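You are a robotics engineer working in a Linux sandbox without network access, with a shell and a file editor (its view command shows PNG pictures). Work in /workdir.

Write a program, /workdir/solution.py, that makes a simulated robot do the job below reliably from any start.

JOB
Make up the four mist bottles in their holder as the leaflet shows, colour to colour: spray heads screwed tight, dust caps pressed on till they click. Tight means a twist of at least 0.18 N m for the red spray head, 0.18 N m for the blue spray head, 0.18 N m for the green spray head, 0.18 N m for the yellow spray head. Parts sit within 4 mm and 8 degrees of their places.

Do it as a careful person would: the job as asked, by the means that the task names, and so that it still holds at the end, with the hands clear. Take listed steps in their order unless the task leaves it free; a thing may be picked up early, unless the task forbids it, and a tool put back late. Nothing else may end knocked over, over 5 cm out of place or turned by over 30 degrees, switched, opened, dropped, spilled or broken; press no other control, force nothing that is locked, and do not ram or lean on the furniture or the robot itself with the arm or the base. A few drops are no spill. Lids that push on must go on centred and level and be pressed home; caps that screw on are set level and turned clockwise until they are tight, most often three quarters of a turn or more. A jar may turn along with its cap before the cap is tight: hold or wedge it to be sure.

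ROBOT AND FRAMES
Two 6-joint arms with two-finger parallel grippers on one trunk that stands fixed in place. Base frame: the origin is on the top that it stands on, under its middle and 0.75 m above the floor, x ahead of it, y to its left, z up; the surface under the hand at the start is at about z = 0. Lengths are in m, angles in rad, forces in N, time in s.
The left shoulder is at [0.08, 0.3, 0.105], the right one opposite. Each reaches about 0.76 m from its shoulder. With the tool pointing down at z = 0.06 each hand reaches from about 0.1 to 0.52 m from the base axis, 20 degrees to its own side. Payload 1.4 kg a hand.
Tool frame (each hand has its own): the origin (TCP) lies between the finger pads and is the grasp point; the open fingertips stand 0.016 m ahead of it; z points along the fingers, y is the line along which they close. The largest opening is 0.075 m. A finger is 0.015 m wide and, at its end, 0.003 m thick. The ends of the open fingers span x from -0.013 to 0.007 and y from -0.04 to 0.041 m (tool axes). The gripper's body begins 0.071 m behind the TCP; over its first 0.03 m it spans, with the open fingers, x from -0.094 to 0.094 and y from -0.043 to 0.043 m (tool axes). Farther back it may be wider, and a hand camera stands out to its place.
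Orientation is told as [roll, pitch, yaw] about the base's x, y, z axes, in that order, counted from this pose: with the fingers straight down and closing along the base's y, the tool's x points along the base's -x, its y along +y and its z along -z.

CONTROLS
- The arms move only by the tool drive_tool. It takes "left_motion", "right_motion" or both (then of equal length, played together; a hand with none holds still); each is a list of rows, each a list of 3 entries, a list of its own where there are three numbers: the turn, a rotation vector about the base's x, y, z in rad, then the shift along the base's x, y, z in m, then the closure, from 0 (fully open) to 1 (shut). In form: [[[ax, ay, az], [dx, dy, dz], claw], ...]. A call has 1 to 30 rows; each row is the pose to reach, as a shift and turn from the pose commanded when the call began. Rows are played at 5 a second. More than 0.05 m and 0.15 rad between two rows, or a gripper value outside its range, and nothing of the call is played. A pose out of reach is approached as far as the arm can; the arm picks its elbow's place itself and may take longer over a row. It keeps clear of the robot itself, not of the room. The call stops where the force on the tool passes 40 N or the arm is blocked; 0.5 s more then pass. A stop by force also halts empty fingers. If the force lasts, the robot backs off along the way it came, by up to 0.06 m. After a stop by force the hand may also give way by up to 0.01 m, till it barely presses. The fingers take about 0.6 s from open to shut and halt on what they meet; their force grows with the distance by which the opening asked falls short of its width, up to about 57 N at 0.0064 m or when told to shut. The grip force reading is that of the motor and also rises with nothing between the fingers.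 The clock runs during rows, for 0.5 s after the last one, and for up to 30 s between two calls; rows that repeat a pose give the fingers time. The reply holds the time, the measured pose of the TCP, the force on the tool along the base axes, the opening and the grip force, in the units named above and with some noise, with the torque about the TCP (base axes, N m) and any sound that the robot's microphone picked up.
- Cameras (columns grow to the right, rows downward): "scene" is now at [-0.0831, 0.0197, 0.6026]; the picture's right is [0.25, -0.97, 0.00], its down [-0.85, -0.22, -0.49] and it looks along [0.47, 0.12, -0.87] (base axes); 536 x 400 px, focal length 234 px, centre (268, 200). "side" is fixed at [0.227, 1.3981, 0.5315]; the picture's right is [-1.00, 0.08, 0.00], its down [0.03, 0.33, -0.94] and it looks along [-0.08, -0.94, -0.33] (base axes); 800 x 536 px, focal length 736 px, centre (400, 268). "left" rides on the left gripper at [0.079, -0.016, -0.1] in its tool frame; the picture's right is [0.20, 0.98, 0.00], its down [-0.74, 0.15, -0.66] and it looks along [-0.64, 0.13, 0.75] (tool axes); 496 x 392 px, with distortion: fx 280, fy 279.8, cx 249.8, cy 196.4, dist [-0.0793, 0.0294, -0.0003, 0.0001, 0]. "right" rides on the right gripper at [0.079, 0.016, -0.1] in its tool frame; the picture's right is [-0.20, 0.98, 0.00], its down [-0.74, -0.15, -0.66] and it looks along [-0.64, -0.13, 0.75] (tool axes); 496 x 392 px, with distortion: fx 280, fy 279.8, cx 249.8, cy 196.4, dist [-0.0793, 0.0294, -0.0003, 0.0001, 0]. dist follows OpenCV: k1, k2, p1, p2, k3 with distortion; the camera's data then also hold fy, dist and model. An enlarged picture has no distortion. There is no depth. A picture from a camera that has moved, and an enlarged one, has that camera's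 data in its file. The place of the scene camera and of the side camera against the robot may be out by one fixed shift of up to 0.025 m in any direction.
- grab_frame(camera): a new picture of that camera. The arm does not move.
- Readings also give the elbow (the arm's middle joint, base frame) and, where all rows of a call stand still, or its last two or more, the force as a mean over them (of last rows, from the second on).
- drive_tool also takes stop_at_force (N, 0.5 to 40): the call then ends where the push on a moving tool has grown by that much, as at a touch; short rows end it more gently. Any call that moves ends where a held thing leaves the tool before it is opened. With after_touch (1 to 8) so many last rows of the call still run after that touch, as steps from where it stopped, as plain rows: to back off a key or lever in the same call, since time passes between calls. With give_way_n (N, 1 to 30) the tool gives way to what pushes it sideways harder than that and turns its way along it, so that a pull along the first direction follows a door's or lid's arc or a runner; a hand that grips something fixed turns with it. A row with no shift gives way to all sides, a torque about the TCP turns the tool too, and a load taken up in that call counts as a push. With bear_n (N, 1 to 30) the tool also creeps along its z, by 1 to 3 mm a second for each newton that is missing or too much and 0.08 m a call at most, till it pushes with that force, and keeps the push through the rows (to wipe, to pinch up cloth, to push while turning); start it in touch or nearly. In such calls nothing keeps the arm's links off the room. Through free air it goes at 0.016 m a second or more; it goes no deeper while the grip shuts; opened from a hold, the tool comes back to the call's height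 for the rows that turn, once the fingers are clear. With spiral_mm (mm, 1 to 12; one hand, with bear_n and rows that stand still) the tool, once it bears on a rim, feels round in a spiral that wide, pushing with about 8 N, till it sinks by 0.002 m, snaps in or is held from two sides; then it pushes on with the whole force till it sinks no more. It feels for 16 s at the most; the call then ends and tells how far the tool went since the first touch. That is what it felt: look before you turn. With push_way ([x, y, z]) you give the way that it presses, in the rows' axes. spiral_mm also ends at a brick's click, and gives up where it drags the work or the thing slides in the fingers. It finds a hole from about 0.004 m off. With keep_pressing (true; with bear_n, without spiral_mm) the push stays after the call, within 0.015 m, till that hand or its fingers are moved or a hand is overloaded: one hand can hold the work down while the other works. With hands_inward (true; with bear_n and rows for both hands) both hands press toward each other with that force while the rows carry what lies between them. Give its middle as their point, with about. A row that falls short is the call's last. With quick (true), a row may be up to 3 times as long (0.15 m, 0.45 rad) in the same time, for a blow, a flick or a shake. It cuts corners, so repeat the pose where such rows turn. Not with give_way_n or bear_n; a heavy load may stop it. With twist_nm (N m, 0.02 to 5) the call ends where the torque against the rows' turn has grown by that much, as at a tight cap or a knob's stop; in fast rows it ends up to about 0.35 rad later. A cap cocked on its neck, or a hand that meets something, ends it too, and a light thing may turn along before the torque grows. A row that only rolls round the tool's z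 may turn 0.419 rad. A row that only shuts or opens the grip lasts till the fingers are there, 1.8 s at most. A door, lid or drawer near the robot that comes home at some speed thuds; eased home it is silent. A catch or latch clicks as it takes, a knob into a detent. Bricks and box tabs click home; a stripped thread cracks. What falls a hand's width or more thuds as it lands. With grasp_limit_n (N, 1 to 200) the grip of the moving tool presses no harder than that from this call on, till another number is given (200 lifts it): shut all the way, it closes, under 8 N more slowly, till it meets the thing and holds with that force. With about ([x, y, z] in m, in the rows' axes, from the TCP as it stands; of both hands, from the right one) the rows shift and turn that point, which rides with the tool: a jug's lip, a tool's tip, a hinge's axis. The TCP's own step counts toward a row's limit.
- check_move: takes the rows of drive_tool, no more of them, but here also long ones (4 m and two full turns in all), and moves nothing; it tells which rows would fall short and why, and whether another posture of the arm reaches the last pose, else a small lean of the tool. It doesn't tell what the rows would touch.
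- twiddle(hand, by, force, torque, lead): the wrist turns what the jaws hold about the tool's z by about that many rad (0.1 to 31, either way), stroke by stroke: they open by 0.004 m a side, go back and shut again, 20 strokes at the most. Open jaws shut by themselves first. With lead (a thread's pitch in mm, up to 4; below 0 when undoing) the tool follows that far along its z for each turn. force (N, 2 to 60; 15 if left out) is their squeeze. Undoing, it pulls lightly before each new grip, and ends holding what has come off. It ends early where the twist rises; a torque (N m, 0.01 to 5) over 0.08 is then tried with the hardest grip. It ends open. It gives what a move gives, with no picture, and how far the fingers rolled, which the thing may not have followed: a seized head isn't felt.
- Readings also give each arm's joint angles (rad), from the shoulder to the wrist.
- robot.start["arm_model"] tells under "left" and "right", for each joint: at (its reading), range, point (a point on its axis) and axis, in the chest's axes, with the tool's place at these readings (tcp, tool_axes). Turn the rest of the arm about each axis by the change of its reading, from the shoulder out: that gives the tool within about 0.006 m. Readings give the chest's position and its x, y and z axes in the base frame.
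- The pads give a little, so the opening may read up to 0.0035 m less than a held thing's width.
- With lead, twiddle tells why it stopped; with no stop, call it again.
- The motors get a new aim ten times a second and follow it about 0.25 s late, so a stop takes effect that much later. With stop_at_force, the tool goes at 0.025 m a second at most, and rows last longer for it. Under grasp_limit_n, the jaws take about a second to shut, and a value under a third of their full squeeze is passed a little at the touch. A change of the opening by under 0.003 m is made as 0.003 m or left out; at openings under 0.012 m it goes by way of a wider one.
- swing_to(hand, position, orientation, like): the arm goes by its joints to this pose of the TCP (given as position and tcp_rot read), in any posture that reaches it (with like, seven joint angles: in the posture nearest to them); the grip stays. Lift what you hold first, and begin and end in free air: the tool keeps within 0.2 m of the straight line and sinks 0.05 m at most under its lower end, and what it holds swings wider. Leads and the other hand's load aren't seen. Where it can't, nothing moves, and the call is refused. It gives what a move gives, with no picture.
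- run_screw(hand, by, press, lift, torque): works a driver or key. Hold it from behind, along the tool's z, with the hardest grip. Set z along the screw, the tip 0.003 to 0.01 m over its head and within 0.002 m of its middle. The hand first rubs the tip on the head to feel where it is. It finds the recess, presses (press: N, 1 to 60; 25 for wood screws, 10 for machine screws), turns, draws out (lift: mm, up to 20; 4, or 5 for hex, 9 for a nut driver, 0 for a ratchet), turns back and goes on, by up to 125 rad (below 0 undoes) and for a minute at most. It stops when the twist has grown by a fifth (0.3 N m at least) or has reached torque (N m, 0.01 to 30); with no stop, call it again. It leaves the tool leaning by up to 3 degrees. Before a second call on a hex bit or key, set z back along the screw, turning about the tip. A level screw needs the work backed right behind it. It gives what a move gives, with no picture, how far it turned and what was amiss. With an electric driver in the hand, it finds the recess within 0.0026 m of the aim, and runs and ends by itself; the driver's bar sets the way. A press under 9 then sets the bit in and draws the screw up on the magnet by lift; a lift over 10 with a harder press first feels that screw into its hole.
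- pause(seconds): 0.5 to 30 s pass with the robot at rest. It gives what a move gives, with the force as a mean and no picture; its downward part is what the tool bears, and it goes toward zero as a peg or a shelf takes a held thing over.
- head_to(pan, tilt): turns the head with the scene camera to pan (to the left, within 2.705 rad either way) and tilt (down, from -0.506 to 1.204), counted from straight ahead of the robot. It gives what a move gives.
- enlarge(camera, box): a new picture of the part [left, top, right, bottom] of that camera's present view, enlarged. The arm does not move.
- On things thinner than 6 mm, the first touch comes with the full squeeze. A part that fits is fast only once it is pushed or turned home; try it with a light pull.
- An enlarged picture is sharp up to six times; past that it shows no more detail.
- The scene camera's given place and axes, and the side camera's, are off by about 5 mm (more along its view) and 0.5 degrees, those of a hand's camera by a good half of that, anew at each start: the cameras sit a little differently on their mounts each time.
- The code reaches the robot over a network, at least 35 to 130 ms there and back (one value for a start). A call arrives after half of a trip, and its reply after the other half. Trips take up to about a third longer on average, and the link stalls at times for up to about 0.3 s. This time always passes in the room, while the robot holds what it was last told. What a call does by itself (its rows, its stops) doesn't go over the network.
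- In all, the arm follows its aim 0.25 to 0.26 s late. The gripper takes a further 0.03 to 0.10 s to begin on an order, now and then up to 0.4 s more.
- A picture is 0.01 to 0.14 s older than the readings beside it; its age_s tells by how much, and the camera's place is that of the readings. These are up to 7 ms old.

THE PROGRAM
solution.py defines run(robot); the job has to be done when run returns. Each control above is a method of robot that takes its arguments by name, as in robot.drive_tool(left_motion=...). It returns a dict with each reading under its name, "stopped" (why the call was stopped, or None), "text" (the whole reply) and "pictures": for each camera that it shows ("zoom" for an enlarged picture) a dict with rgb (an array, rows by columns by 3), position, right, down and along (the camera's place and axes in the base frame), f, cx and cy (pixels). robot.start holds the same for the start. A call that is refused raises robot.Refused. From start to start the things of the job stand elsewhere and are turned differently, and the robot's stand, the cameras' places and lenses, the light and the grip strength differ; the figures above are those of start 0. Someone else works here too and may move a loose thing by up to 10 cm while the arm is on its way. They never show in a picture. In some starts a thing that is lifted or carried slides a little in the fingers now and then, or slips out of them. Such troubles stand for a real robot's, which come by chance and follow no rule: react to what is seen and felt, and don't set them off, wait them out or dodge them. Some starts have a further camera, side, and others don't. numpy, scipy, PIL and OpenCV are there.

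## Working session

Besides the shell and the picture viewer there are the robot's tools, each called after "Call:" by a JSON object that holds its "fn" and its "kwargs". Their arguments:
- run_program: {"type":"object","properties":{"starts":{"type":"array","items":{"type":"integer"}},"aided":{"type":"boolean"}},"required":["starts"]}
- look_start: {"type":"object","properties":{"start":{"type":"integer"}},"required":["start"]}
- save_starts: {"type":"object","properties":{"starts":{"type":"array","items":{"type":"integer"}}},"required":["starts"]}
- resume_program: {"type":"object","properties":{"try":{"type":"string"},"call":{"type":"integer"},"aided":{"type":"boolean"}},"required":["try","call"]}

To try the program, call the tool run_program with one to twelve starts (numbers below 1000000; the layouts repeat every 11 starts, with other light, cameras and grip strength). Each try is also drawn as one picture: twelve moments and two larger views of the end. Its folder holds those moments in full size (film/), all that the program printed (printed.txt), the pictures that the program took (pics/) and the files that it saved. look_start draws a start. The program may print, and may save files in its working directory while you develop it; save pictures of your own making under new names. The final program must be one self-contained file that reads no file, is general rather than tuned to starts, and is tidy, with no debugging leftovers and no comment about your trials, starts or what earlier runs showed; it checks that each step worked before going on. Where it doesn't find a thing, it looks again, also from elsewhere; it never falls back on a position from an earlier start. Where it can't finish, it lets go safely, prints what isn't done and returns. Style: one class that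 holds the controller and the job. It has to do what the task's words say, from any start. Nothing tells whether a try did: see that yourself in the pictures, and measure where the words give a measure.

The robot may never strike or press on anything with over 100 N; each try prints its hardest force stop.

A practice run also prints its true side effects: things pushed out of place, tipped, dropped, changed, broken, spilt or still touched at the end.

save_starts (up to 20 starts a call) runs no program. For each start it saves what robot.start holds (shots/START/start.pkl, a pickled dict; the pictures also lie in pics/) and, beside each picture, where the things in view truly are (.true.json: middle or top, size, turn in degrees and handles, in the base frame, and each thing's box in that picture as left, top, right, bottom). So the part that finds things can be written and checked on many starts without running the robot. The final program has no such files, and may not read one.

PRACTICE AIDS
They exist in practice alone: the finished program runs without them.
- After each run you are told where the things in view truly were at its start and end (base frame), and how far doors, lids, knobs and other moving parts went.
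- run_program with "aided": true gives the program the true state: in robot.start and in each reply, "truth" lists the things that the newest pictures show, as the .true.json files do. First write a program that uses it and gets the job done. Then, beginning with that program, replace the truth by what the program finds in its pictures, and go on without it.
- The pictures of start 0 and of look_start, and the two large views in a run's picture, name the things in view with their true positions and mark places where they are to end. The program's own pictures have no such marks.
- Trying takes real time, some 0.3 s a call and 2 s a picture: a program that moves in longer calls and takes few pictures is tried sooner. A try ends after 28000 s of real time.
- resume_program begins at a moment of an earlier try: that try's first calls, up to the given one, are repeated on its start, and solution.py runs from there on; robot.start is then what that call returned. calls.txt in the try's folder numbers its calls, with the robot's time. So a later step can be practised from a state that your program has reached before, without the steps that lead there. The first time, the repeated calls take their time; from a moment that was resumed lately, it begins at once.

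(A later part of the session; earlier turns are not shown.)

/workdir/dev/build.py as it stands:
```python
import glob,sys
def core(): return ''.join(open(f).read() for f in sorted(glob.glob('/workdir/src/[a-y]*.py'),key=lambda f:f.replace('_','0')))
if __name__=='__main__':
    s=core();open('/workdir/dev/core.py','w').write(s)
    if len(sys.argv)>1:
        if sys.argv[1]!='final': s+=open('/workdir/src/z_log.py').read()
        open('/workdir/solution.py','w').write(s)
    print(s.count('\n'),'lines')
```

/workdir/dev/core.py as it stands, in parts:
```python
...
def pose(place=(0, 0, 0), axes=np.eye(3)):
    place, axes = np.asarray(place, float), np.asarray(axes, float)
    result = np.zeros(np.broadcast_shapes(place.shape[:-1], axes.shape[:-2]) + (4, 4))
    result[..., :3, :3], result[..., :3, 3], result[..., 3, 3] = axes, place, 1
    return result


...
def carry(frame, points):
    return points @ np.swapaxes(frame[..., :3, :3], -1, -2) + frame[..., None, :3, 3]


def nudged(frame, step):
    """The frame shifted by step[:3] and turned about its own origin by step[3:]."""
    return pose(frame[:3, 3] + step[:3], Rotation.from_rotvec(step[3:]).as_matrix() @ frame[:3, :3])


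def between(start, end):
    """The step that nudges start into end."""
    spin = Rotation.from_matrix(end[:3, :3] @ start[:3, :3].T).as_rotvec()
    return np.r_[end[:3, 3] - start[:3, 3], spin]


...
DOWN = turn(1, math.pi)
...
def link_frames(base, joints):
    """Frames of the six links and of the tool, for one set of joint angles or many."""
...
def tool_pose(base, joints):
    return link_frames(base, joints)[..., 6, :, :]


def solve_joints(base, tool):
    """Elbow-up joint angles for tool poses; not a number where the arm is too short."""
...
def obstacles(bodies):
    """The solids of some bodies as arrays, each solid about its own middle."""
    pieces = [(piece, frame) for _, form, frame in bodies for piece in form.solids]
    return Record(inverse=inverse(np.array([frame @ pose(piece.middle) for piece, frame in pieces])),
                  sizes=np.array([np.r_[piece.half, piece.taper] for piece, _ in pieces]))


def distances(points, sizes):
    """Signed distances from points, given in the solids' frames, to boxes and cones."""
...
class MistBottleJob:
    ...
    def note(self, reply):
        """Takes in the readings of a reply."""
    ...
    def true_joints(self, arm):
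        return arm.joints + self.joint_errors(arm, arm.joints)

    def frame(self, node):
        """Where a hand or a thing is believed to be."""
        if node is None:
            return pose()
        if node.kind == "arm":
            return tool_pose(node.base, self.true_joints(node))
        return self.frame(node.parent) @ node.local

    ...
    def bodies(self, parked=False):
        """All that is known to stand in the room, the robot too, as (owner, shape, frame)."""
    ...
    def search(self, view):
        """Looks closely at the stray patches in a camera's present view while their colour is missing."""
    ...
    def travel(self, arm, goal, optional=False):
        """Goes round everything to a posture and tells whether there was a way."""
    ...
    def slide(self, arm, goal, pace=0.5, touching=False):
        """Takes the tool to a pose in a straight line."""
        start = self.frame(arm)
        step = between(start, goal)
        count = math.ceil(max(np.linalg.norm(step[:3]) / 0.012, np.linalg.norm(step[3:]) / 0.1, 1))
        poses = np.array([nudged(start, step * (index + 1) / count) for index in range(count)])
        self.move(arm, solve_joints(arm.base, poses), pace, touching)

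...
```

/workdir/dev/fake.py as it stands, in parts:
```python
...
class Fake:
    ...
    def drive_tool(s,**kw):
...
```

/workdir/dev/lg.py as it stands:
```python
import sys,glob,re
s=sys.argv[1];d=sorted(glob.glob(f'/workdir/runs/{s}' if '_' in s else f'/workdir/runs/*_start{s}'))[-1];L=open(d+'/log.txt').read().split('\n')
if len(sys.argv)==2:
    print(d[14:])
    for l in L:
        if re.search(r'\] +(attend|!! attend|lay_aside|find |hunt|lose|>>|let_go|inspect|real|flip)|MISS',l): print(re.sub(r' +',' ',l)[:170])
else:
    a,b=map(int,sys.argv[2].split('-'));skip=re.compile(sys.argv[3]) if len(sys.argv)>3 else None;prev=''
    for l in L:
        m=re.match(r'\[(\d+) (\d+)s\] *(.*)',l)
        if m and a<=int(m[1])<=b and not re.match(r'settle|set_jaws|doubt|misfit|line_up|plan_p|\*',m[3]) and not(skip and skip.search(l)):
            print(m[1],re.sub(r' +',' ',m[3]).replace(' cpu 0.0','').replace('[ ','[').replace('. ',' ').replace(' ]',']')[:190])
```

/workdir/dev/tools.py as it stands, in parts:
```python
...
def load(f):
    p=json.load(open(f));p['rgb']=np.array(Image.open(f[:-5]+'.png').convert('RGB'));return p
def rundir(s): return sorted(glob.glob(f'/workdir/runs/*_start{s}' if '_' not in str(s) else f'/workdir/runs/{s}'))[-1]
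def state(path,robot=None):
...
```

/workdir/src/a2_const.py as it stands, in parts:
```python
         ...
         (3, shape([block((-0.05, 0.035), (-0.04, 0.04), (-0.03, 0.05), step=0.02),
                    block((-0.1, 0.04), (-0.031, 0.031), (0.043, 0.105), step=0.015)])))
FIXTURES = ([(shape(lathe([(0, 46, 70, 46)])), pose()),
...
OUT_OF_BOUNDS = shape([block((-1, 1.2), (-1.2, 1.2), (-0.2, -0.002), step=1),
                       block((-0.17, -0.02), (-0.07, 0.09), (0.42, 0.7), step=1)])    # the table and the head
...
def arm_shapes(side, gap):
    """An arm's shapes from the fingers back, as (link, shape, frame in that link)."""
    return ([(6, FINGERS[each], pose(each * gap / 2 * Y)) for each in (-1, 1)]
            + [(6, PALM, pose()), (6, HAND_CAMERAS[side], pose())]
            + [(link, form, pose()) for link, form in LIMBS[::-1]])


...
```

View /tmp/a.png

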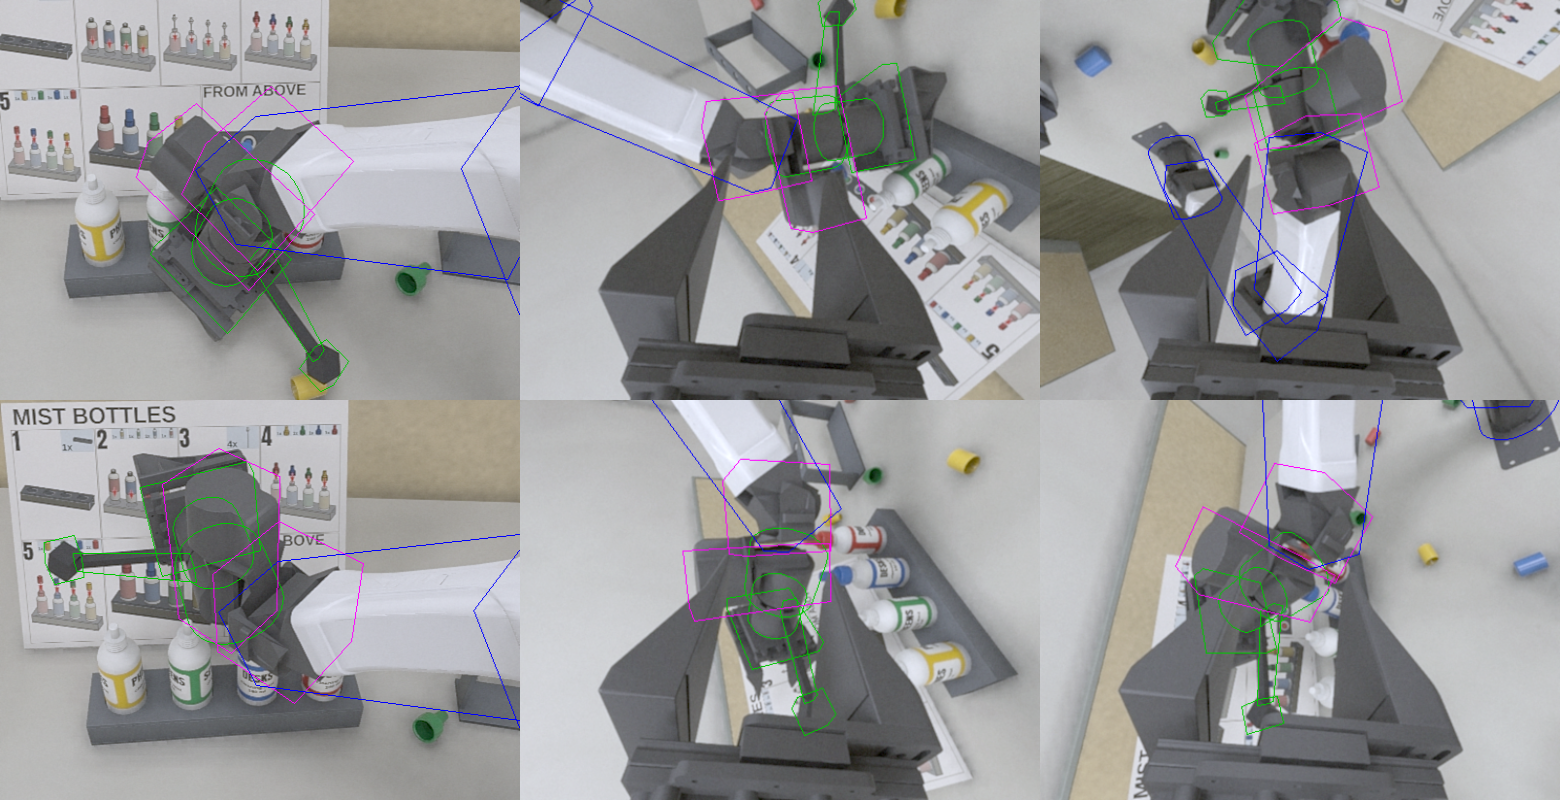

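```bash
cd /workdir/dev; export PYTHONPATH=$PYTHONPATH:/workdir/dev:/workdir; sed -i 's/block((-0.1, 0.04), (-0.031, 0.031), (0.043, 0.105)/block((-0.093, 0.04), (-0.031, 0.031), (0.043, 0.105)/' ../src/a2_const.py; python build.py >/dev/null; cat > blk.py <<'E'
from tools import *
import sys,os
def drives(d):
    f=open(d+'/drive.pkl','rb');D=[]
    while True:
        try:D.append(pickle.load(f))
        except EOFError:return D
for sp in sys.argv[1:]:
    s,n=sp.split(':');n=int(n);d=rundir(s)
    ts=sorted(int(os.path.basename(f)[1:-4]) for f in glob.glob(d+'/ck/t*.pkl'))
    job=state(d+f'/ck/t{min(t for t in ts if t>=n)}.pkl');D=[x for x in drives(d) if n-4<=x[0]<=n]
    print(sp)
    for k,kw,a,b in D:
        nm='left' if 'left_motion' in kw else 'right';arm=job.arms[nm=='right']
        print('  ',k,(np.array(kw[nm+'_motion'][-1][1])*1e3).round(),((np.array(b[nm+'_position'])-a[nm+'_position'])*1e3).round(),b[nm+'_force'],b['stopped'] or '')
    job.note(b);q=job.true_joints(arm);F=link_frames(arm.base,q);out=[]
    for o,form,fr in job.bodies()+[(None,OUT_OF_BOUNDS,pose())]:
        if o is arm or o is arm.held and o is not None: continue
        W=obstacles([(o,form,fr)])
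        for i,(link,f,off) in enumerate(arm_shapes(arm.side,arm.gap)[:-1]):
            P=carry(F[link]@off,np.vstack([x.skin for x in f.solids]));out.append((round(distances(carry(W.inverse,P),W.sizes[:,None]).min()*1e3,1),getattr(o,'name','fix'),i))
    print('  ',q.round(2),F[6,:3,3].round(3),[(float(a),b,c) for a,b,c in sorted(out)[:4]])
E
python blk.py 032_start69:673 032_start69:1128 032_start70:317 032_start71:124 032_start67:981 032_start70:116 032_start71:109
```

```text
032_start69:673
   669 [ 134. -217. -182.] [ 135. -215. -181.] [-2.4, 1.3, -0.1] 
   671 [-3. -4. -7.] [-2. -5. -4.] [-2.2, 0.8, -0.5] 
   672 [-0.  1. -3.] [-1. -1. -4.] [-2.1, 0.2, 0.0] 
   673 [2. 2. 4.] [-1.  2. -3.] [3.7, -1.3, -0.3] 
   [-0.6   0.93  0.93  0.97  0.32 -1.55] [ 0.457 -0.091  0.048] [(10.1, 'blue spray head', 0), (14.4, 'blue spray head', 1), (20.0, 'leaflet', 1), (23.5, 'leaflet', 2)]
032_start69:1128
   1124 [-0.  2. -6.] [ 2.  2. -1.] [1.1, -0.2, 0.8] 
   1126 [-1. -1. -2.] [-1. -0.  0.] [-5.8, 2.7, -1.1] 
   1127 [ 1. -1. -1.] [ 1. -1. -1.] [-5.0, 2.7, -0.7] 
   1128 [-3.  2. -1.] [-4.  0. -5.] [-5.3, 3.8, -1.4] 
   [-0.6   0.92  0.94  0.97  0.33 -1.55] [ 0.455 -0.091  0.048] [(8.9, 'blue spray head', 0), (14.9, 'blue spray head', 1), (21.4, 'leaflet', 1), (24.7, 'leaflet', 2)]
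032_start70:317
   314 [ 0.  3. -5.] [ 0.  2. -2.] [0.2, -0.5, 0.3] 
   315 [ 28. -13.   2.] [ 30. -12.   3.] [-0.4, 0.8, 0.8] 
   316 [-3.  1. -2.] [-2. -0. -1.] [-1.0, -0.6, 0.1] 
   317 [1. 2. 0.] [-1.  3. -7.] [-0.1, -1.0, -0.4] 
   [-1.26  0.73  1.6  -0.73 -0.86 -0.01] [ 0.351 -0.225  0.134] [(1.5, 'tube rack', 0), (1.9, 'tube rack', 1), (3.2, 'dip tube', 0), (6.2, 'dip tube', 1)]
032_start71:124
   120 [-1.  1.  1.] [-2.  1.  5.] [1.0, 7.4, 1.7] 
   123 [ 2.  0. -8.] [ 3.  0. -9.] [0.4, 1.7, 0.6] 
   124 [-3.  0.  7.] [-3.  0. 11.] [-0.9, -8.3, -3.2] 
   [1.24 0.77 0.82 1.16 0.78 1.03] [0.317 0.158 0.142] [(29.4, 'red mist bottle', 0), (47.2, 'fix', 6), (55.2, 'fix', 6), (60.9, 'red mist bottle', 1)]
032_start67:981
   977 [3. 3. 5.] [2. 2. 4.] [0.6, 0.1, -0.9] 
   979 [ 2.  1. -2.] [1. 1. 0.] [-1.2, -0.4, 0.2] 
   980 [0. 0. 0.] [ 0. -0.  0.] [-0.1, 0.6, 0.5] 
   981 [-27. -23. -36.] [-1.  0. -2.] [0.1, -0.7, 2.9] stopped in row 6 (right hand): the force on the tool passed its limit at 40 N (the readings are from after the stop); the commanded pose is now the measured one
   [ 0.53 -0.28  1.98  1.27 -0.31 -1.02] [ 0.246 -0.187  0.141] [(-1.6, 'blue spray head', 0), (0.2, 'blue spray head', 1), (2.4, 'blue mist bottle', 0), (2.7, 'dip tube', 0)]
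032_start70:116
   112 [-1. -1.  2.] [-1.  1.  0.] [-0.1, 0.8, -0.3] 
   113 [-1. -2. -0.] [-2. -2. -1.] [3.6, 4.7, 1.1] 
   114 [2. 2. 3.] [ 1. -1.  1.] [0.4, 0.0, -1.1] 
   115 [-0.  2.  1.] [-0.  1.  1.] [-0.7, -4.0, -2.2] 
   116 [ -1.  -0. -48.] [  4.   7. -15.] [-0.9, -0.4, 5.8] 
   [1.09 0.28 1.57 0.69 0.03 0.09] [0.276 0.094 0.124] [(20.5, 'red mist bottle', 1), (40.2, 'red mist bottle', 0), (52.4, 'fix', 6), (60.0, 'green dust cap', 6)]
032_start71:109
   106 [-0.  0. -1.] [-2. -1.  3.] [-0.4, -1.2, -0.9] 
   107 [ 0.  1. -4.] [ 1.  1. -1.] [-1.7, -1.5, -1.4] 
   108 [-0.  0. -2.] [-1.  0. -2.] [-0.7, 0.6, 0.2] 
   109 [ -0.   1. -43.] [  3.  14. -23.] [-1.6, -1.9, 3.3] 
   [ 0.98  0.53  1.34  0.55 -0.36 -0.37] [0.324 0.166 0.117] [(18.2, 'red mist bottle', 3), (30.5, 'red mist bottle', 2), (34.5, 'red mist bottle', 0), (37.4, 'red mist bottle', 1)]
```

```bash
cd /workdir/dev; export PYTHONPATH=$PYTHONPATH:/workdir/dev:/workdir; cat > fr.py <<'E'
from tools import *
import sys,os
def drives(d):
    f=open(d+'/drive.pkl','rb');D=[]
    while True:
        try:D.append(pickle.load(f))
        except EOFError:return D
def tp(r,nm): return pose(r[nm+'_position'],Rotation.from_euler('xyz',r[nm+'_tcp_rot']).as_matrix())@DOWN
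def series(d,nm):
    home=pose((.06,.3 if nm=='left' else -.3,.105));cmd=None;out=[]
    for k,kw,a,b in drives(d):
        if nm+'_motion' not in kw: continue
        if cmd is None: cmd=tp(a,nm)
        rows=kw[nm+'_motion'];path=solve_joints(home,np.array([cmd]+[nudged(cmd,np.r_[r[1],r[0]]) for r in rows]))
        cmd=nudged(cmd,np.r_[rows[-1][1],rows[-1][0]])
        if b['stopped']: cmd=tp(b,nm)
        out.append(NS(k=k,path=path,q0=solve_joints(home,tp(a,nm)),q=solve_joints(home,tp(b,nm)),stopped=b['stopped'],dt=b['time_s']-a['time_s'],home=home,F=b[nm+'_force'],grip='grasp_limit_n' in kw))
    return out
if __name__=='__main__':
    np.set_printoptions(precision=0,suppress=True,linewidth=200)
    for sp in sys.argv[1:]:
        s,nm,a,b=sp.split(':');print(sp)
        for m in series(rundir(s),nm):
            if int(a)<=m.k<=int(b): print(m.k,len(m.path)-1,f'{m.dt:.1f}',*[' '.join(f'{x:5.1f}' if abs(x)<99 else '  ...' for x in v*1e3)+' |' for v in (m.path[-1]-m.path[0],m.q-m.q0,m.path[-1]-m.q)])
E
python fr.py 032_start70:left:305:319 032_start69:left:668:675 032_start69:left:1119:1128
```

```text
032_start70:left:305:319
306 9 2.4   ...   ...   ...   ...   ... -17.6 |   ...   ... -96.8   ...   ...  15.8 |  -1.3  -0.4 -12.7   2.8  -3.9   2.1 |
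307 14 3.4   ...   ...   ...   ...   ...   3.9 |   ...   ...   ...   ...   ...   5.1 |  -5.6  -2.5   4.3  -7.1  -9.4   0.8 |
309 3 1.3  45.0  45.1 -65.8  36.0  49.9 -10.8 |  39.3  37.2 -60.4  29.5  38.4 -11.6 |   0.1   5.4  -1.0  -0.7   2.1   1.6 |
310 2 1.0   3.5   8.4  -6.3   0.2   7.3   3.5 |   3.8   6.8  -0.8  -1.7   9.7   6.4 |  -0.2   7.0  -6.5   1.3  -0.3  -1.4 |
311 2 0.9  -1.7   1.6  -5.4   1.9  -6.3  -7.0 |  -1.0   0.5  -5.1   8.6  -0.8 -10.0 |  -0.9   8.0  -6.9  -5.4  -5.7   1.6 |
312 2 1.0   2.0   1.1  -0.4 -12.8  -1.5   7.0 |   0.5   1.4  -2.2  -9.9  -3.5   3.9 |   0.6   7.7  -5.1  -8.2  -3.8   4.8 |
314 2 1.1   1.3   0.6  12.8  -4.4  -0.9   4.4 |   0.6   0.6   8.2  -7.5  -1.4   4.1 |   1.3   7.8  -0.5  -5.2  -3.2   5.1 |
315 4 1.3  49.1  62.7   ...  56.1  52.9   1.5 |  51.0  64.1   ...  51.4  49.0   2.7 |  -0.7   6.5   1.1  -0.5   0.6   3.9 |
316 2 1.0  -3.9  -5.6  15.6  -7.6   0.1  -3.3 |  -3.1   1.0   0.4   1.0  -3.2  -0.4 |  -1.5  -0.1  16.3  -9.2   3.9   0.9 |
317 2 1.0   3.2  -5.6   8.2  -2.7   3.3  -0.9 |   2.8  -3.3  23.5  -3.3  11.7  -2.5 |  -1.0  -2.3   1.0  -8.6  -4.4   2.6 |
319 5 1.6 -97.5   ...   ... -68.9   ...   4.5 | -96.4 -96.7   ... -59.3   ...  -1.9 |  -2.1  -8.4   7.2 -18.2  -4.4   9.0 |
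032_start69:left:668:675
668 5 1.7   ...   ...   ...  12.0   ...   ... |   ...   ...   ...  14.1   ...   ... | -11.6  -5.1 -15.1 -15.5 -25.6 -24.3 |
669 10 2.6   ...   ...   ...   ...   ...   ... |   ...   ...   ...   ...   ...   ... |  -9.7  -8.5  -6.2 -15.6 -29.7 -35.3 |
671 2 1.1  -6.9  23.1 -16.9  11.5   7.2  -6.8 |  -7.1  18.1 -13.1   1.3  10.9 -12.4 |  -9.6  -3.5 -10.0  -5.4 -33.5 -29.7 |
672 2 1.0  -0.8   3.6   1.9   1.0  -8.7   5.9 |  -2.3  18.3 -22.2  17.0  -1.3   3.1 |  -8.1 -18.2  14.2 -21.4 -40.9 -27.0 |
673 2 1.0   4.2 -20.9  24.2 -19.4  -2.8   2.6 |   0.7  -9.7  29.0 -19.6  -6.1   0.6 |  -4.6 -29.4   9.4 -21.2 -37.6 -24.9 |
675 2 1.0   4.9 -11.8 -20.6  24.2   8.1   3.7 |   2.3 -12.1 -27.3  28.9   1.6   1.8 |  -1.9 -28.6  14.5 -24.7 -31.1 -22.9 |
032_start69:left:1119:1128
1119 5 1.6   0.8   ...   8.1  14.5  -5.4   8.8 |   0.8   ...   3.4   4.8  -2.3   5.1 |  -5.3 -13.3   4.2 -11.3 -35.6 -37.6 |
1121 2 1.1   0.8   6.3  -2.9 -16.9   2.2   0.1 |  -0.4  10.0  -8.6  -8.6   0.0  -2.1 |  -4.2 -16.9   9.9 -19.5 -33.4 -35.4 |
1122 2 1.0   1.1 -11.3  13.4  -1.5   2.2   2.1 |   0.4  -1.3  11.5   0.6   0.4   1.3 |  -3.5 -26.9  11.8 -21.7 -31.7 -34.5 |
1123 2 0.9   0.6  -1.7 -10.7  -2.6  -0.1   0.9 |  -3.1  -8.3   3.1  -8.0  -0.7  -2.8 |   0.3 -20.2  -2.0 -16.2 -31.1 -30.8 |
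1124 2 1.0   3.7  10.9  -2.2   7.8   2.1   3.3 |   6.0   3.1  -3.4   2.1   2.5   4.8 |  -2.0 -12.4  -0.8 -10.6 -31.6 -32.2 |
1126 2 1.1  -4.5   4.6  -5.6   5.8  -6.5  -2.7 |  -1.6   4.3 -10.0  10.8  -1.0  -1.3 |  -5.0 -12.2   3.6 -15.6 -37.1 -33.7 |
1127 2 0.9  -0.6   1.8   0.3  -9.3  -1.3  -0.4 |  -1.3   0.9   1.5  -7.4  -4.6   0.4 |  -4.3 -11.2   2.5 -17.5 -33.8 -34.4 |
1128 2 1.1   1.7  -3.7   9.7   8.6   7.2  -0.2 |  -2.4  -2.0  21.6  -5.6   3.5  -1.3 |  -0.2 -12.9  -9.4  -3.3 -30.0 -33.3 |
```

```bash
cd /workdir/dev; cat > x3.py <<'E'
arm=job.arms[1];job.slide(arm,pose(.08*Z)@job.frame(arm));rng=np.random.default_rng(0);R={}
def play(seq):
    q=arm.joints;start,*ps=tool_pose(arm.home,np.vstack([q,q+seq]))
    job.note(robot.drive_tool(right_motion=[[s[3:].tolist(),s[:3].tolist(),arm.claw] for s in (between(start,e) for e in ps)]))
    return arm.joints-q
A=np.array([.012,.016,.02,.02,.016,.016]);S=np.array([1,-1,-1,-1,1,1])
PAT={'plain':[0,0],'dith1':[1,-.8,.6,-.4,.25,-.12,0,0],'dith2':[1,1,-.7,-.7,.45,.45,-.25,-.25,.1,.1,0,0],'half':[.5,-.5,.4,-.4,.25,-.25,.1,0,0],'side':[1.5,1.5,1,.5,0,0],'slow':[1.5,1.5,1.25,1,.75,.5,.25,0,0],'big':[2,-2,1.5,-1.5,1,-1,.5,-.5,.2,0,0]}
for q in ([.2,.3,1.9,.6,0,0],[-.1,.7,1.2,-.3,.6,.5]):
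    job.travel(arm,np.array(q))
    for name,pat in PAT.items():
        for k in range(9):
            F=tool_pose(arm.home,arm.joints);d=solve_joints(arm.home,pose(rng.normal(0,.0012,3))@F)-arm.joints
            got=play(d+np.outer(pat,A*S))
            if k: R.setdefault(name,[]).append(np.r_[got-d,(tool_pose(arm.home,arm.joints)-tool_pose(arm.home,arm.joints-got+d))[:3,3]])
for name,v in R.items(): print(name,(np.sqrt((np.array(v)**2).mean(0))*1e3).round(1).tolist())
E
python build.py dev
```

```text
2155 lines
```

Call:
{"fn": "resume_program", "kwargs": {"try": "038_start72", "call": 573, "aided": true}}

```text
start 72: the program ran to its end; ended at 898 s after 59 calls; force stops 0; side effects: tube stand is still touched; picture: runs/041_start72/film.png
truly, at the start (base frame, m): bottle holder middle [0.361, 0.022, 0.02], turned 97.0 degrees; red mist bottle middle [0.223, 0.397, 0.068], turned -138.0 degrees; dip tube middle [0.381, -0.288, 0.077], turned -98.0 degrees; blue mist bottle middle [0.135, 0.037, 0.068], turned -118.0 degrees; dip tube middle [0.375, -0.336, 0.077], turned -98.0 degrees; green mist bottle middle [0.355, 0.25, 0.068], turned 53.0 degrees; dip tube middle [0.369, -0.383, 0.077], turned -98.0 degrees; yellow mist bottle middle [0.2, 0.125, 0.068], turned 179.0 degrees; dip tube middle [0.362, -0.431, 0.077], turned -98.0 degrees; red spray head middle [0.26, -0.172, 0.013], turned -180.0 degrees; red dust cap middle [0.293, -0.411, 0.012], turned 136.0 degrees; blue spray head middle [0.154, -0.226, 0.013], turned -77.0 degrees; blue dust cap middle [0.092, -0.033, 0.012], turned 102.0 degrees; green spray head middle [0.346, -0.216, 0.013], turned 35.0 degrees; yellow spray head middle [0.486, -0.251, 0.013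], turned -119.0 degrees; yellow dust cap middle [0.215, -0.089, 0.012], turned 19.0 degrees
truly, at the end (base frame, m): bottle holder middle [0.361, 0.022, 0.02], turned 97.0 degrees; red mist bottle middle [0.373, -0.09, 0.073], turned 117.0 degrees; blue mist bottle middle [0.364, -0.014, 0.073], turned -92.0 degrees; green mist bottle middle [0.356, 0.06, 0.073], turned 19.0 degrees; dip tube middle [0.354, 0.06, 0.09], turned -39.0 degrees; yellow mist bottle middle [0.347, 0.135, 0.073], turned -174.0 degrees; dip tube middle [0.346, 0.134, 0.09], turned -41.0 degrees; red spray head middle [0.373, -0.09, 0.156], turned 97.0 degrees; red dust cap middle [0.293, -0.411, 0.012], turned 136.0 degrees; blue spray head middle [0.364, -0.014, 0.156], turned 55.0 degrees; blue dust cap middle [0.092, -0.033, 0.012], turned 102.0 degrees; green spray head middle [0.348, -0.219, 0.013], turned 36.0 degrees; green dust cap middle [0.136, -0.391, 0.012], turned 33.0 degrees; yellow spray head middle [0.486, -0.251, 0.013], turned -119.0 degrees; yellow dust cap middle [0.215, -0.089, 0.012], turned 19.0 degrees; tube stand middle [0.362, -0.363, 0.064], turned -93.0 degrees
answer
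Refused: row 2 steps farther than a row can; nothing moved
```

```bash
cd /workdir/dev; sed -i "s/'big':\[2,-2,1.5,-1.5,1,-1,.5,-.5,.2,0,0\]/'long':[.7,-.7,.6,-.6,.5,-.5,.4,-.4,.3,-.3,.2,-.2,.1,0,0]/; s/\[.2,.3,1.9,.6,0,0\],\[-.1,.7,1.2,-.3,.6,.5\]/[-.2,.1,1.5,1.1,0,0],[-.3,.45,1.3,-.3,.6,.5]/" x3.py; python build.py dev
```

```text
2155 lines
```

Call:
{"fn": "resume_program", "kwargs": {"try": "038_start72", "call": 573, "aided": true}}

```text
start 72: the program ran to its end; ended at 1076 s after 130 calls; force stops 0; side effects: none; picture: runs/042_start72/film.png
truly, at the start (base frame, m): bottle holder middle [0.361, 0.022, 0.02], turned 97.0 degrees; red mist bottle middle [0.223, 0.397, 0.068], turned -138.0 degrees; dip tube middle [0.381, -0.288, 0.077], turned -98.0 degrees; blue mist bottle middle [0.135, 0.037, 0.068], turned -118.0 degrees; dip tube middle [0.375, -0.336, 0.077], turned -98.0 degrees; green mist bottle middle [0.355, 0.25, 0.068], turned 53.0 degrees; dip tube middle [0.369, -0.383, 0.077], turned -98.0 degrees; yellow mist bottle middle [0.2, 0.125, 0.068], turned 179.0 degrees; dip tube middle [0.362, -0.431, 0.077], turned -98.0 degrees; red spray head middle [0.26, -0.172, 0.013], turned -180.0 degrees; red dust cap middle [0.293, -0.411, 0.012], turned 136.0 degrees; blue spray head middle [0.154, -0.226, 0.013], turned -77.0 degrees; blue dust cap middle [0.092, -0.033, 0.012], turned 102.0 degrees; green spray head middle [0.346, -0.216, 0.013], turned 35.0 degrees; yellow spray head middle [0.486, -0.251, 0.013], turned -119.0 degrees; yellow dust cap middle [0.215, -0.089, 0.012], turned 19.0 degrees
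truly, at the end (base frame, m): bottle holder middle [0.361, 0.022, 0.02], turned 97.0 degrees; red mist bottle middle [0.373, -0.09, 0.073], turned 117.0 degrees; blue mist bottle middle [0.364, -0.014, 0.073], turned -92.0 degrees; green mist bottle middle [0.356, 0.06, 0.073], turned 19.0 degrees; dip tube middle [0.354, 0.06, 0.09], turned -39.0 degrees; yellow mist bottle middle [0.347, 0.135, 0.073], turned -174.0 degrees; dip tube middle [0.346, 0.134, 0.09], turned -41.0 degrees; red spray head middle [0.373, -0.09, 0.156], turned 97.0 degrees; red dust cap middle [0.293, -0.411, 0.012], turned 136.0 degrees; blue spray head middle [0.364, -0.014, 0.156], turned 55.0 degrees; blue dust cap middle [0.092, -0.033, 0.012], turned 102.0 degrees; green spray head middle [0.345, -0.222, 0.013], turned 35.0 degrees; green dust cap middle [0.136, -0.391, 0.012], turned 33.0 degrees; yellow spray head middle [0.486, -0.251, 0.013], turned -119.0 degrees; yellow dust cap middle [0.215, -0.089, 0.012], turned 19.0 degrees; tube stand middle [0.372, -0.36, 0.064], turned -98.0 degrees
plain [1.7, 3.5, 4.8, 2.7, 2.6, 1.4, 0.8, 0.5, 0.9]
dith1 [1.5, 3.6, 4.7, 4.8, 2.4, 2.1, 0.9, 0.7, 1.2]
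dith2 [1.9, 4.8, 5.0, 3.0, 4.5, 3.2, 1.1, 0.5, 2.5]
half [2.3, 3.1, 3.7, 4.1, 3.4, 2.9, 0.7, 1.0, 1.3]
side [2.9, 4.5, 8.8, 6.9, 4.6, 3.7, 1.0, 0.7, 1.6]
slow [2.2, 3.9, 6.2, 4.5, 3.3, 3.1, 0.7, 0.9, 1.3]
long [2.6, 2.7, 3.8, 4.0, 2.3, 2.3, 0.7, 0.7, 1.6]
```

```bash
cd /workdir/dev; cat > tq.py <<'E'
import sys,glob,re
for d in sorted(glob.glob(f'/workdir/runs/{sys.argv[1]}')):
    L=open(d+'/log.txt',errors='ignore').read().split('\n'); print(d[-8:]);row=None;last=None
    for i,l in enumerate(L):
        if re.search(r'\]\s+screw ',l):
            if row: print('  ',row[0],len(row)-1,*row[-int(sys.argv[2]):])
            row=[l.split('screw')[1].split()[0][0]+next(x for x in L[i:] if 'lean' in x).split('->')[1].split('cpu')[0].replace(' lean','').replace(' arc','')];last=None
        if 'TQ' in l and row:
            m=re.search(r'TQ (\[.*?\]) F (\[.*?\]) z ([\d.]+) (\[.*\])',l);t,F,z,tr=map(eval,m.groups())
            st='T' if 'torque' in L[i-1] or 'twist' in L[i-1] else 'F' if 'stopped' in L[i-1] else '-'
            row.append(f'| {st} {t[2]:.2f} {F[2]:.0f}N'+(f' {tr[0][0]:.0f}/{tr[1][0]:.0f}' if len(tr)==2 else ''))
    if row: print('  ',row[0],len(row)-1,*row[-int(sys.argv[2]):])
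E
python tq.py '032_*' 4; grep -a -m1 "stopped.*torque" ../runs/032_start66/log.txt
```

```text
_start66
   r left 25 120  13 | - 0.03 -1N -20/126 | T 0.02 -0N -33/6 | T -0.03 1N -54/-19 | T -0.03 1N -59/-23
   b left 20 110  13 | - 0.03 1N -111/-158 | - -0.03 -1N -114/93 | T -0.02 -0N -142/-10 | T -0.01 2N -145/-33
   g left 20 110  13 | - 0.03 -3N 64/-167 | - 0.05 0N 62/83 | T -0.01 2N 40/-19 | T 0.00 1N 34/-37
   y left 25 110  13 | - 0.02 0N -25/-73 | - 0.03 0N -28/178 | T 0.00 2N -56/73 | T 0.02 -0N -58/50
_start67
   r left 50 120  13 | - -0.01 0N -67/-19 | - 0.07 1N -82/-139 | T 0.00 1N -87/-158 | T 0.05 1N -87/-165
   b right 20 110  14 | - -0.02 -0N -133/147 | T 0.02 3N -161/41 | F -0.02 3N -163/24 | T -0.02 1N -163/24
   g right 15 120  12 | - 0.08 2N -81/-57 | - -0.02 -0N -86/-177 | T -0.02 2N -105/64 | T -0.01 1N -116/42
   y right 25 120  13 | - 0.01 0N -109/-22 | T 0.01 -0N -128/-139 | T -0.02 1N -137/-162 | T 0.02 1N -143/-167
_start68
   r right 20 120  13 | - -0.05 -1N 42/75 | T 0.01 1N 30/-44 | T -0.04 3N 4/-75 | T -0.02 3N 0/-79
   b right 20 110  13 | - 0.02 -1N -129/-157 | - 0.00 1N -132/93 | T -0.02 1N -155/-16 | T -0.01 2N -176/-42
   g right 15 100  14 | - 0.04 -1N -133/-97 | - 0.00 -2N -136/164 | T 0.01 1N -152/67 | T 0.00 4N -162/41
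   y right 25 120  12 | - 0.03 -1N 103/-88 | - 0.01 0N 98/152 | T -0.01 0N 82/36 | T 0.02 0N 76/21
_start69
   r left 25 110  13 | - -0.01 -1N 54/-137 | - -0.04 -2N 51/113 | T 0.05 2N 25/5 | T 0.00 3N 20/-10
   g left 20 110  13 | - 0.05 -1N 162/-173 | - 0.01 -1N 158/77 | T 0.01 1N 134/-31 | T 0.02 2N 133/-39
   y left 30 130  11 | - 0.02 -2N 47/-41 | - 0.03 -0N 42/-171 | T 0.02 1N 24/61 | T -0.04 0N 14/16
   b left 25 120  13 | - 0.03 1N 116/69 | T -0.02 2N 97/-46 | - 0.08 -2N 89/-69 | T -0.04 2N 0/-158
_start70
   r left 25 100  15 | - 0.01 -1N 13/160 | - 0.01 -1N 10/61 | T 0.04 2N -15/-39 | T 0.01 -0N -25/-57
   b left 30 120  12 | - 0.01 0N -13/-148 | - 0.00 0N -16/92 | T -0.03 0N -30/-28 | T 0.01 0N -39/-44
   g right 30 130  11 | - -0.02 -1N -156/-129 | - 0.02 1N -159/101 | T -0.01 0N -176/-28 | T 0.03 1N -179/-68
   y right 15 120  12 | - 0.05 1N 43/-175 | - -0.02 0N 40/65 | T -0.02 2N 20/-52 | T -0.01 1N 14/-73
_start71
   r left 20 130  11 | - 0.00 -0N 115/-33 | - -0.02 -2N 109/-162 | T 0.00 2N 92/68 | T -0.01 3N 85/24
   b left 20 140  11 | - 0.00 0N 53/112 | T 0.00 2N 50/-27 | T -0.01 1N 16/-129 | T 0.01 2N 14/-132
   g left 15 130  11 | - 0.00 0N 2/-54 | - -0.02 -0N -3/176 | T 0.07 2N -19/47 | T -0.01 0N -37/-6
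   y left 15 130  11 | - 0.03 -0N 126/-141 | - 0.06 0N 121/89 | T -0.03 -0N 88/-39 | T -0.01 0N 86/-43
_start72
   r right 30 120  12 | - 0.00 -2N 86/-93 | - -0.01 -0N 82/148 | T 0.00 -0N 66/28 | T -0.03 0N 53/6
   b right 35 120  12 | - 0.02 0N -133/-143 | - 0.05 -1N -141/98 | T 0.03 -1N -151/-21 | T 0.05 0N -153/-35
   y left 30 120  12 | - 0.06 -0N 161/-161 | - 0.00 1N 158/80 | T -0.02 -0N 143/-40 | T -0.01 -0N 142/-41
_start73
   r left 25 130  12 | - -0.01 1N -94/116 | T 0.00 1N -116/-7 | T 0.00 0N 174/-120 | T -0.02 1N 172/-122
   g left 15 110  13 | - 0.04 1N -52/-142 | - 0.01 1N -57/109 | T 0.00 1N -73/3 | T 0.00 2N -77/-8
   y left 15 120  12 | - 0.04 2N 123/-8 | - 0.08 1N 121/-127 | T -0.02 2N 100/116 | T -0.02 3N 98/103
[572 828s]       >> stopped in row 5 (left hand): the torque grew by the amount asked; the commanded pose is now the measured one
```

```bash
cd /workdir/dev; cat > tq2.py <<'E'
import sys,glob,re,json,numpy as np
for d in sorted(glob.glob(f'/workdir/runs/{sys.argv[1]}')):
    L=open(d+'/log.txt',errors='ignore').read().split('\n');rows={}
    for i,l in enumerate(L):
        if re.search(r'\]\s+screw ',l): row=rows.setdefault(l.split('screw')[1].split()[0],[])
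        if 'TQ' in l:
            tr=eval(re.search(r'z [\d.]+ (\[.*\])',l)[1])
            if len(tr)==2: row.append(tr[1][0]-tr[0][0])
    out=[]
    for c,r in rows.items():
        for f in sorted(glob.glob(d+'/pics/*.true.json'),key=lambda f:-int(f.split('/')[-1].split('_')[0]))[:60]:
            J=json.load(open(f));J=J if isinstance(J,list) else J.get('things',J)
            y=[t['yaw'] for t in J if t['name'] in (c+' mist bottle',c+' spray head')]
            if len(y)==2: r.append(y[1]-y[0]);break
        s=(-np.diff(r)+20)%360-20;out.append(f'{c[0]} {s.sum():.0f} ({",".join(f"{x:.0f}" for x in s[-3:])})')
    print(d[-8:],*out)
E
python tq2.py '032_*'; ls ../runs/032_start66/pics | tail -3
```

```text
_start66 r 1153 (107,4,-1) b 1153 (106,75,20) g 1153 (108,80,12) y 1154 (106,77,21)
_start67 r 1155 (105,14,7) b 1153 (78,15,0) g 1153 (115,100,11) y 1153 (98,14,-1)
_start68 r 1154 (107,5,0) b 1152 (107,86,5) g 1153 (96,81,16) y 1153 (115,100,9)
_start69 r 1153 (107,82,10) g 1153 (106,84,7) y 1153 (125,110,35) b 1153 (96,15,0)
_start70 r 1249 (96,75,8) b 1153 (117,106,7) g 1153 (127,112,37) y 1153 (117,97,15)
_start71 r 1153 (123,113,37) b 1152 (136,68,1) g 1153 (125,113,35) y 1096 (125,95,2)
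_start72 r 1153 (115,104,9) b 1153 (111,109,12) y 1153 (116,105,0)
_start73 r 1153 (101,43,0) g 1153 (104,90,7) y 1153 (117,96,11)
978_zoom.png
991_zoom.json
991_zoom.png
```

```bash
cd /workdir/runs; for s in 66 67 68 69 70 71 72 73; do echo $s $(grep -a "heard" 032_start$s/log.txt | sed 's/.*heard//' | sort | uniq -c | tr -s ' ' | paste -sd';') $(grep -a -c "\] *press " 032_start$s/log.txt); done; python ../dev/lg.py 032_start67 975-990 | cut -c1-170 | tail -22; grep -a -B6 -A3 "out of reach" 032_start67/log.txt 032_start71/log.txt | cut -c20-190
```

```text
66 4 : snap 4
67 4 : snap 4
68 4 : snap 4
69 4 : snap 4
70 4 : snap 4
71 4 : snap 4
72 3 : snap 3
73 3 : snap 3
975 gap 0.0461 0.0
976 -> stopped in row 7 (right hand): the torque grew by the amount cpu 0.3
976 stroke right blue spray head [-5.6 0 17]  True
977 left [0.2 -0.1 -0.1] [0.2 -0.1 -0.2] F [0.6, 0.1, -0.9]
978 see#978 right f419 0.3s rhe:0.92/0 bhe:0.85/1 rbo:0.89/0 bbo:0.89/1 gbo:0.90/1 tu:0.84/0 | bhe E[0 -3.2 0.8] 2d bbo E[-0.1 -3.8 -0.7] 2d 
979 left [0.6 -0.3 0] [0.1 -0.1 0.1] F [-1.2, -0.4, 0.2]
980 gap 0.0286 58.9
981 >> stopped in row 6 (right hand): the force on the tool passed its limit at 40 N (the readings are from after the stop); the commanded pose is now the measured one
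981 TQ [0.01, 0.02, -0.02] F [0.1, -0.7, 2.9] z 121.1 [(-163.0, 0, 0.073), (24.0, 0, 0.147)]
982 gap 0.0456 0.0
983 -> stopped in row 6 (right hand): the force on the tool passed cpu 0.3
983 stroke right blue spray head [-5.6 0 17]  True
985 left [-0.4 -0.3 0.2] [0.2 -0 0] F [0.7, 0.0, 0.8]
986 see#986 right f417 0.3s rhe:0.94/0 bhe:0.85/0 rbo:0.84/0 bbo:0.85/2 gbo:0.88/1 tu:0.81/0 | bhe E[-0 -1.8 0.7] 2d bbo E[-0.3 -2.6 -1] 2d 
986 left [-0.5 0.2 0.1] [0.1 -0 0] F [0.7, 0.0, 0.8]
987 gap 0.0286 58.9
989 >> stopped in row 9 (right hand): the torque grew by the amount asked; the commanded pose is now the measured one
989 TQ [0.02, -0.03, -0.02] F [0.2, 0.2, 1.0] z 121.3 [(-163.0, 0, 0.073), (24.0, 0, 0.147)]
990 gap 0.0456 0.1
-[681 996s]        left [ 0.2 -0.6  0.1] [0.1 0.1 0. ] F [0.2, 0.7, 0.6]
-[682 996s]      see#682 left f401 0.3s rhe:0.90/0 ghe:0.99/0 yhe:0.79/0 ho:1.00/0 rbo:0.88/0 bbo:0.89/0 gbo:0.90/0 ybo:0.89/1 ra:0.97/0 ~tu:0.64/1 tu:0.92/0 | rhe E[-0.7 
-[682 996s]      settle left [ 162.3 -185.4  138.7]
-[686 1000s]        left [ 1.1  0.7 -2.5] [ 0.3 -0.   0.2] F [-0.2, -5.3, 3.0]
-[686 1000s]     set_jaws left 0 200
-[687 1002s]       gap 0.0291 59.4
:[689 1006s]       >> left hand out of reach, approached as far as the arm can: row 5 (row 5: the arm would meet the robot's body; short by 0.004 m and 0.035 rad)
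-[690 1009s]       TQ [0.18, -0.11, 0.07] F [0.1, 0.2, 1.0] z 120.4 [(-82.0, 0, 0.073), (-139.0, 0, 0.147)]
-[690 1009s]     set_jaws left 0.046
-[691 1010s]       gap 0.0461 0.4

-[703 1020s]       left [-0.8 -0.9 -4.8] [-1.2  0.2  0.2] F [0.1, -1.1, 5.4]
-[704 1020s]     see#704 right f262 0.2s rhe:0.94/4 bhe:0.82/0 rbo:0.82/5 bbo:0.82/15 gbo:0.83/3 tu:0.94/1 | bhe E[ 0.1 -0.7  2.1] 3d 
-[704 1020s]     misfit blue spray head [324.5 155.9 134.5]
-[704 1020s]       -> 0.0006512 0.007678 0.02641 cpu 0.0
-[704 1020s]     release right blue mist bottle [  0.   0. 129.] [0.0, 0.0, 0.0, 0.02, 0.02, 0.0]
-[704 1020s]      set_jaws right 0.05
:[705 1022s]         >> right hand out of reach, approached as far as the arm can: row 1 (row 1: the arm can't take that pose from this posture; short by 0.0 m and 0.087 r
-[705 1022s]        gap 0.0499 0.0
-[705 1022s]      settle right [261.3 149.7 150.1] 0.005
-[707 1025s]        left [-1.2  0.4 -2.6] [-1.3 -0.1 -0.2] F [-1.2, -3.7, -0.9]
```

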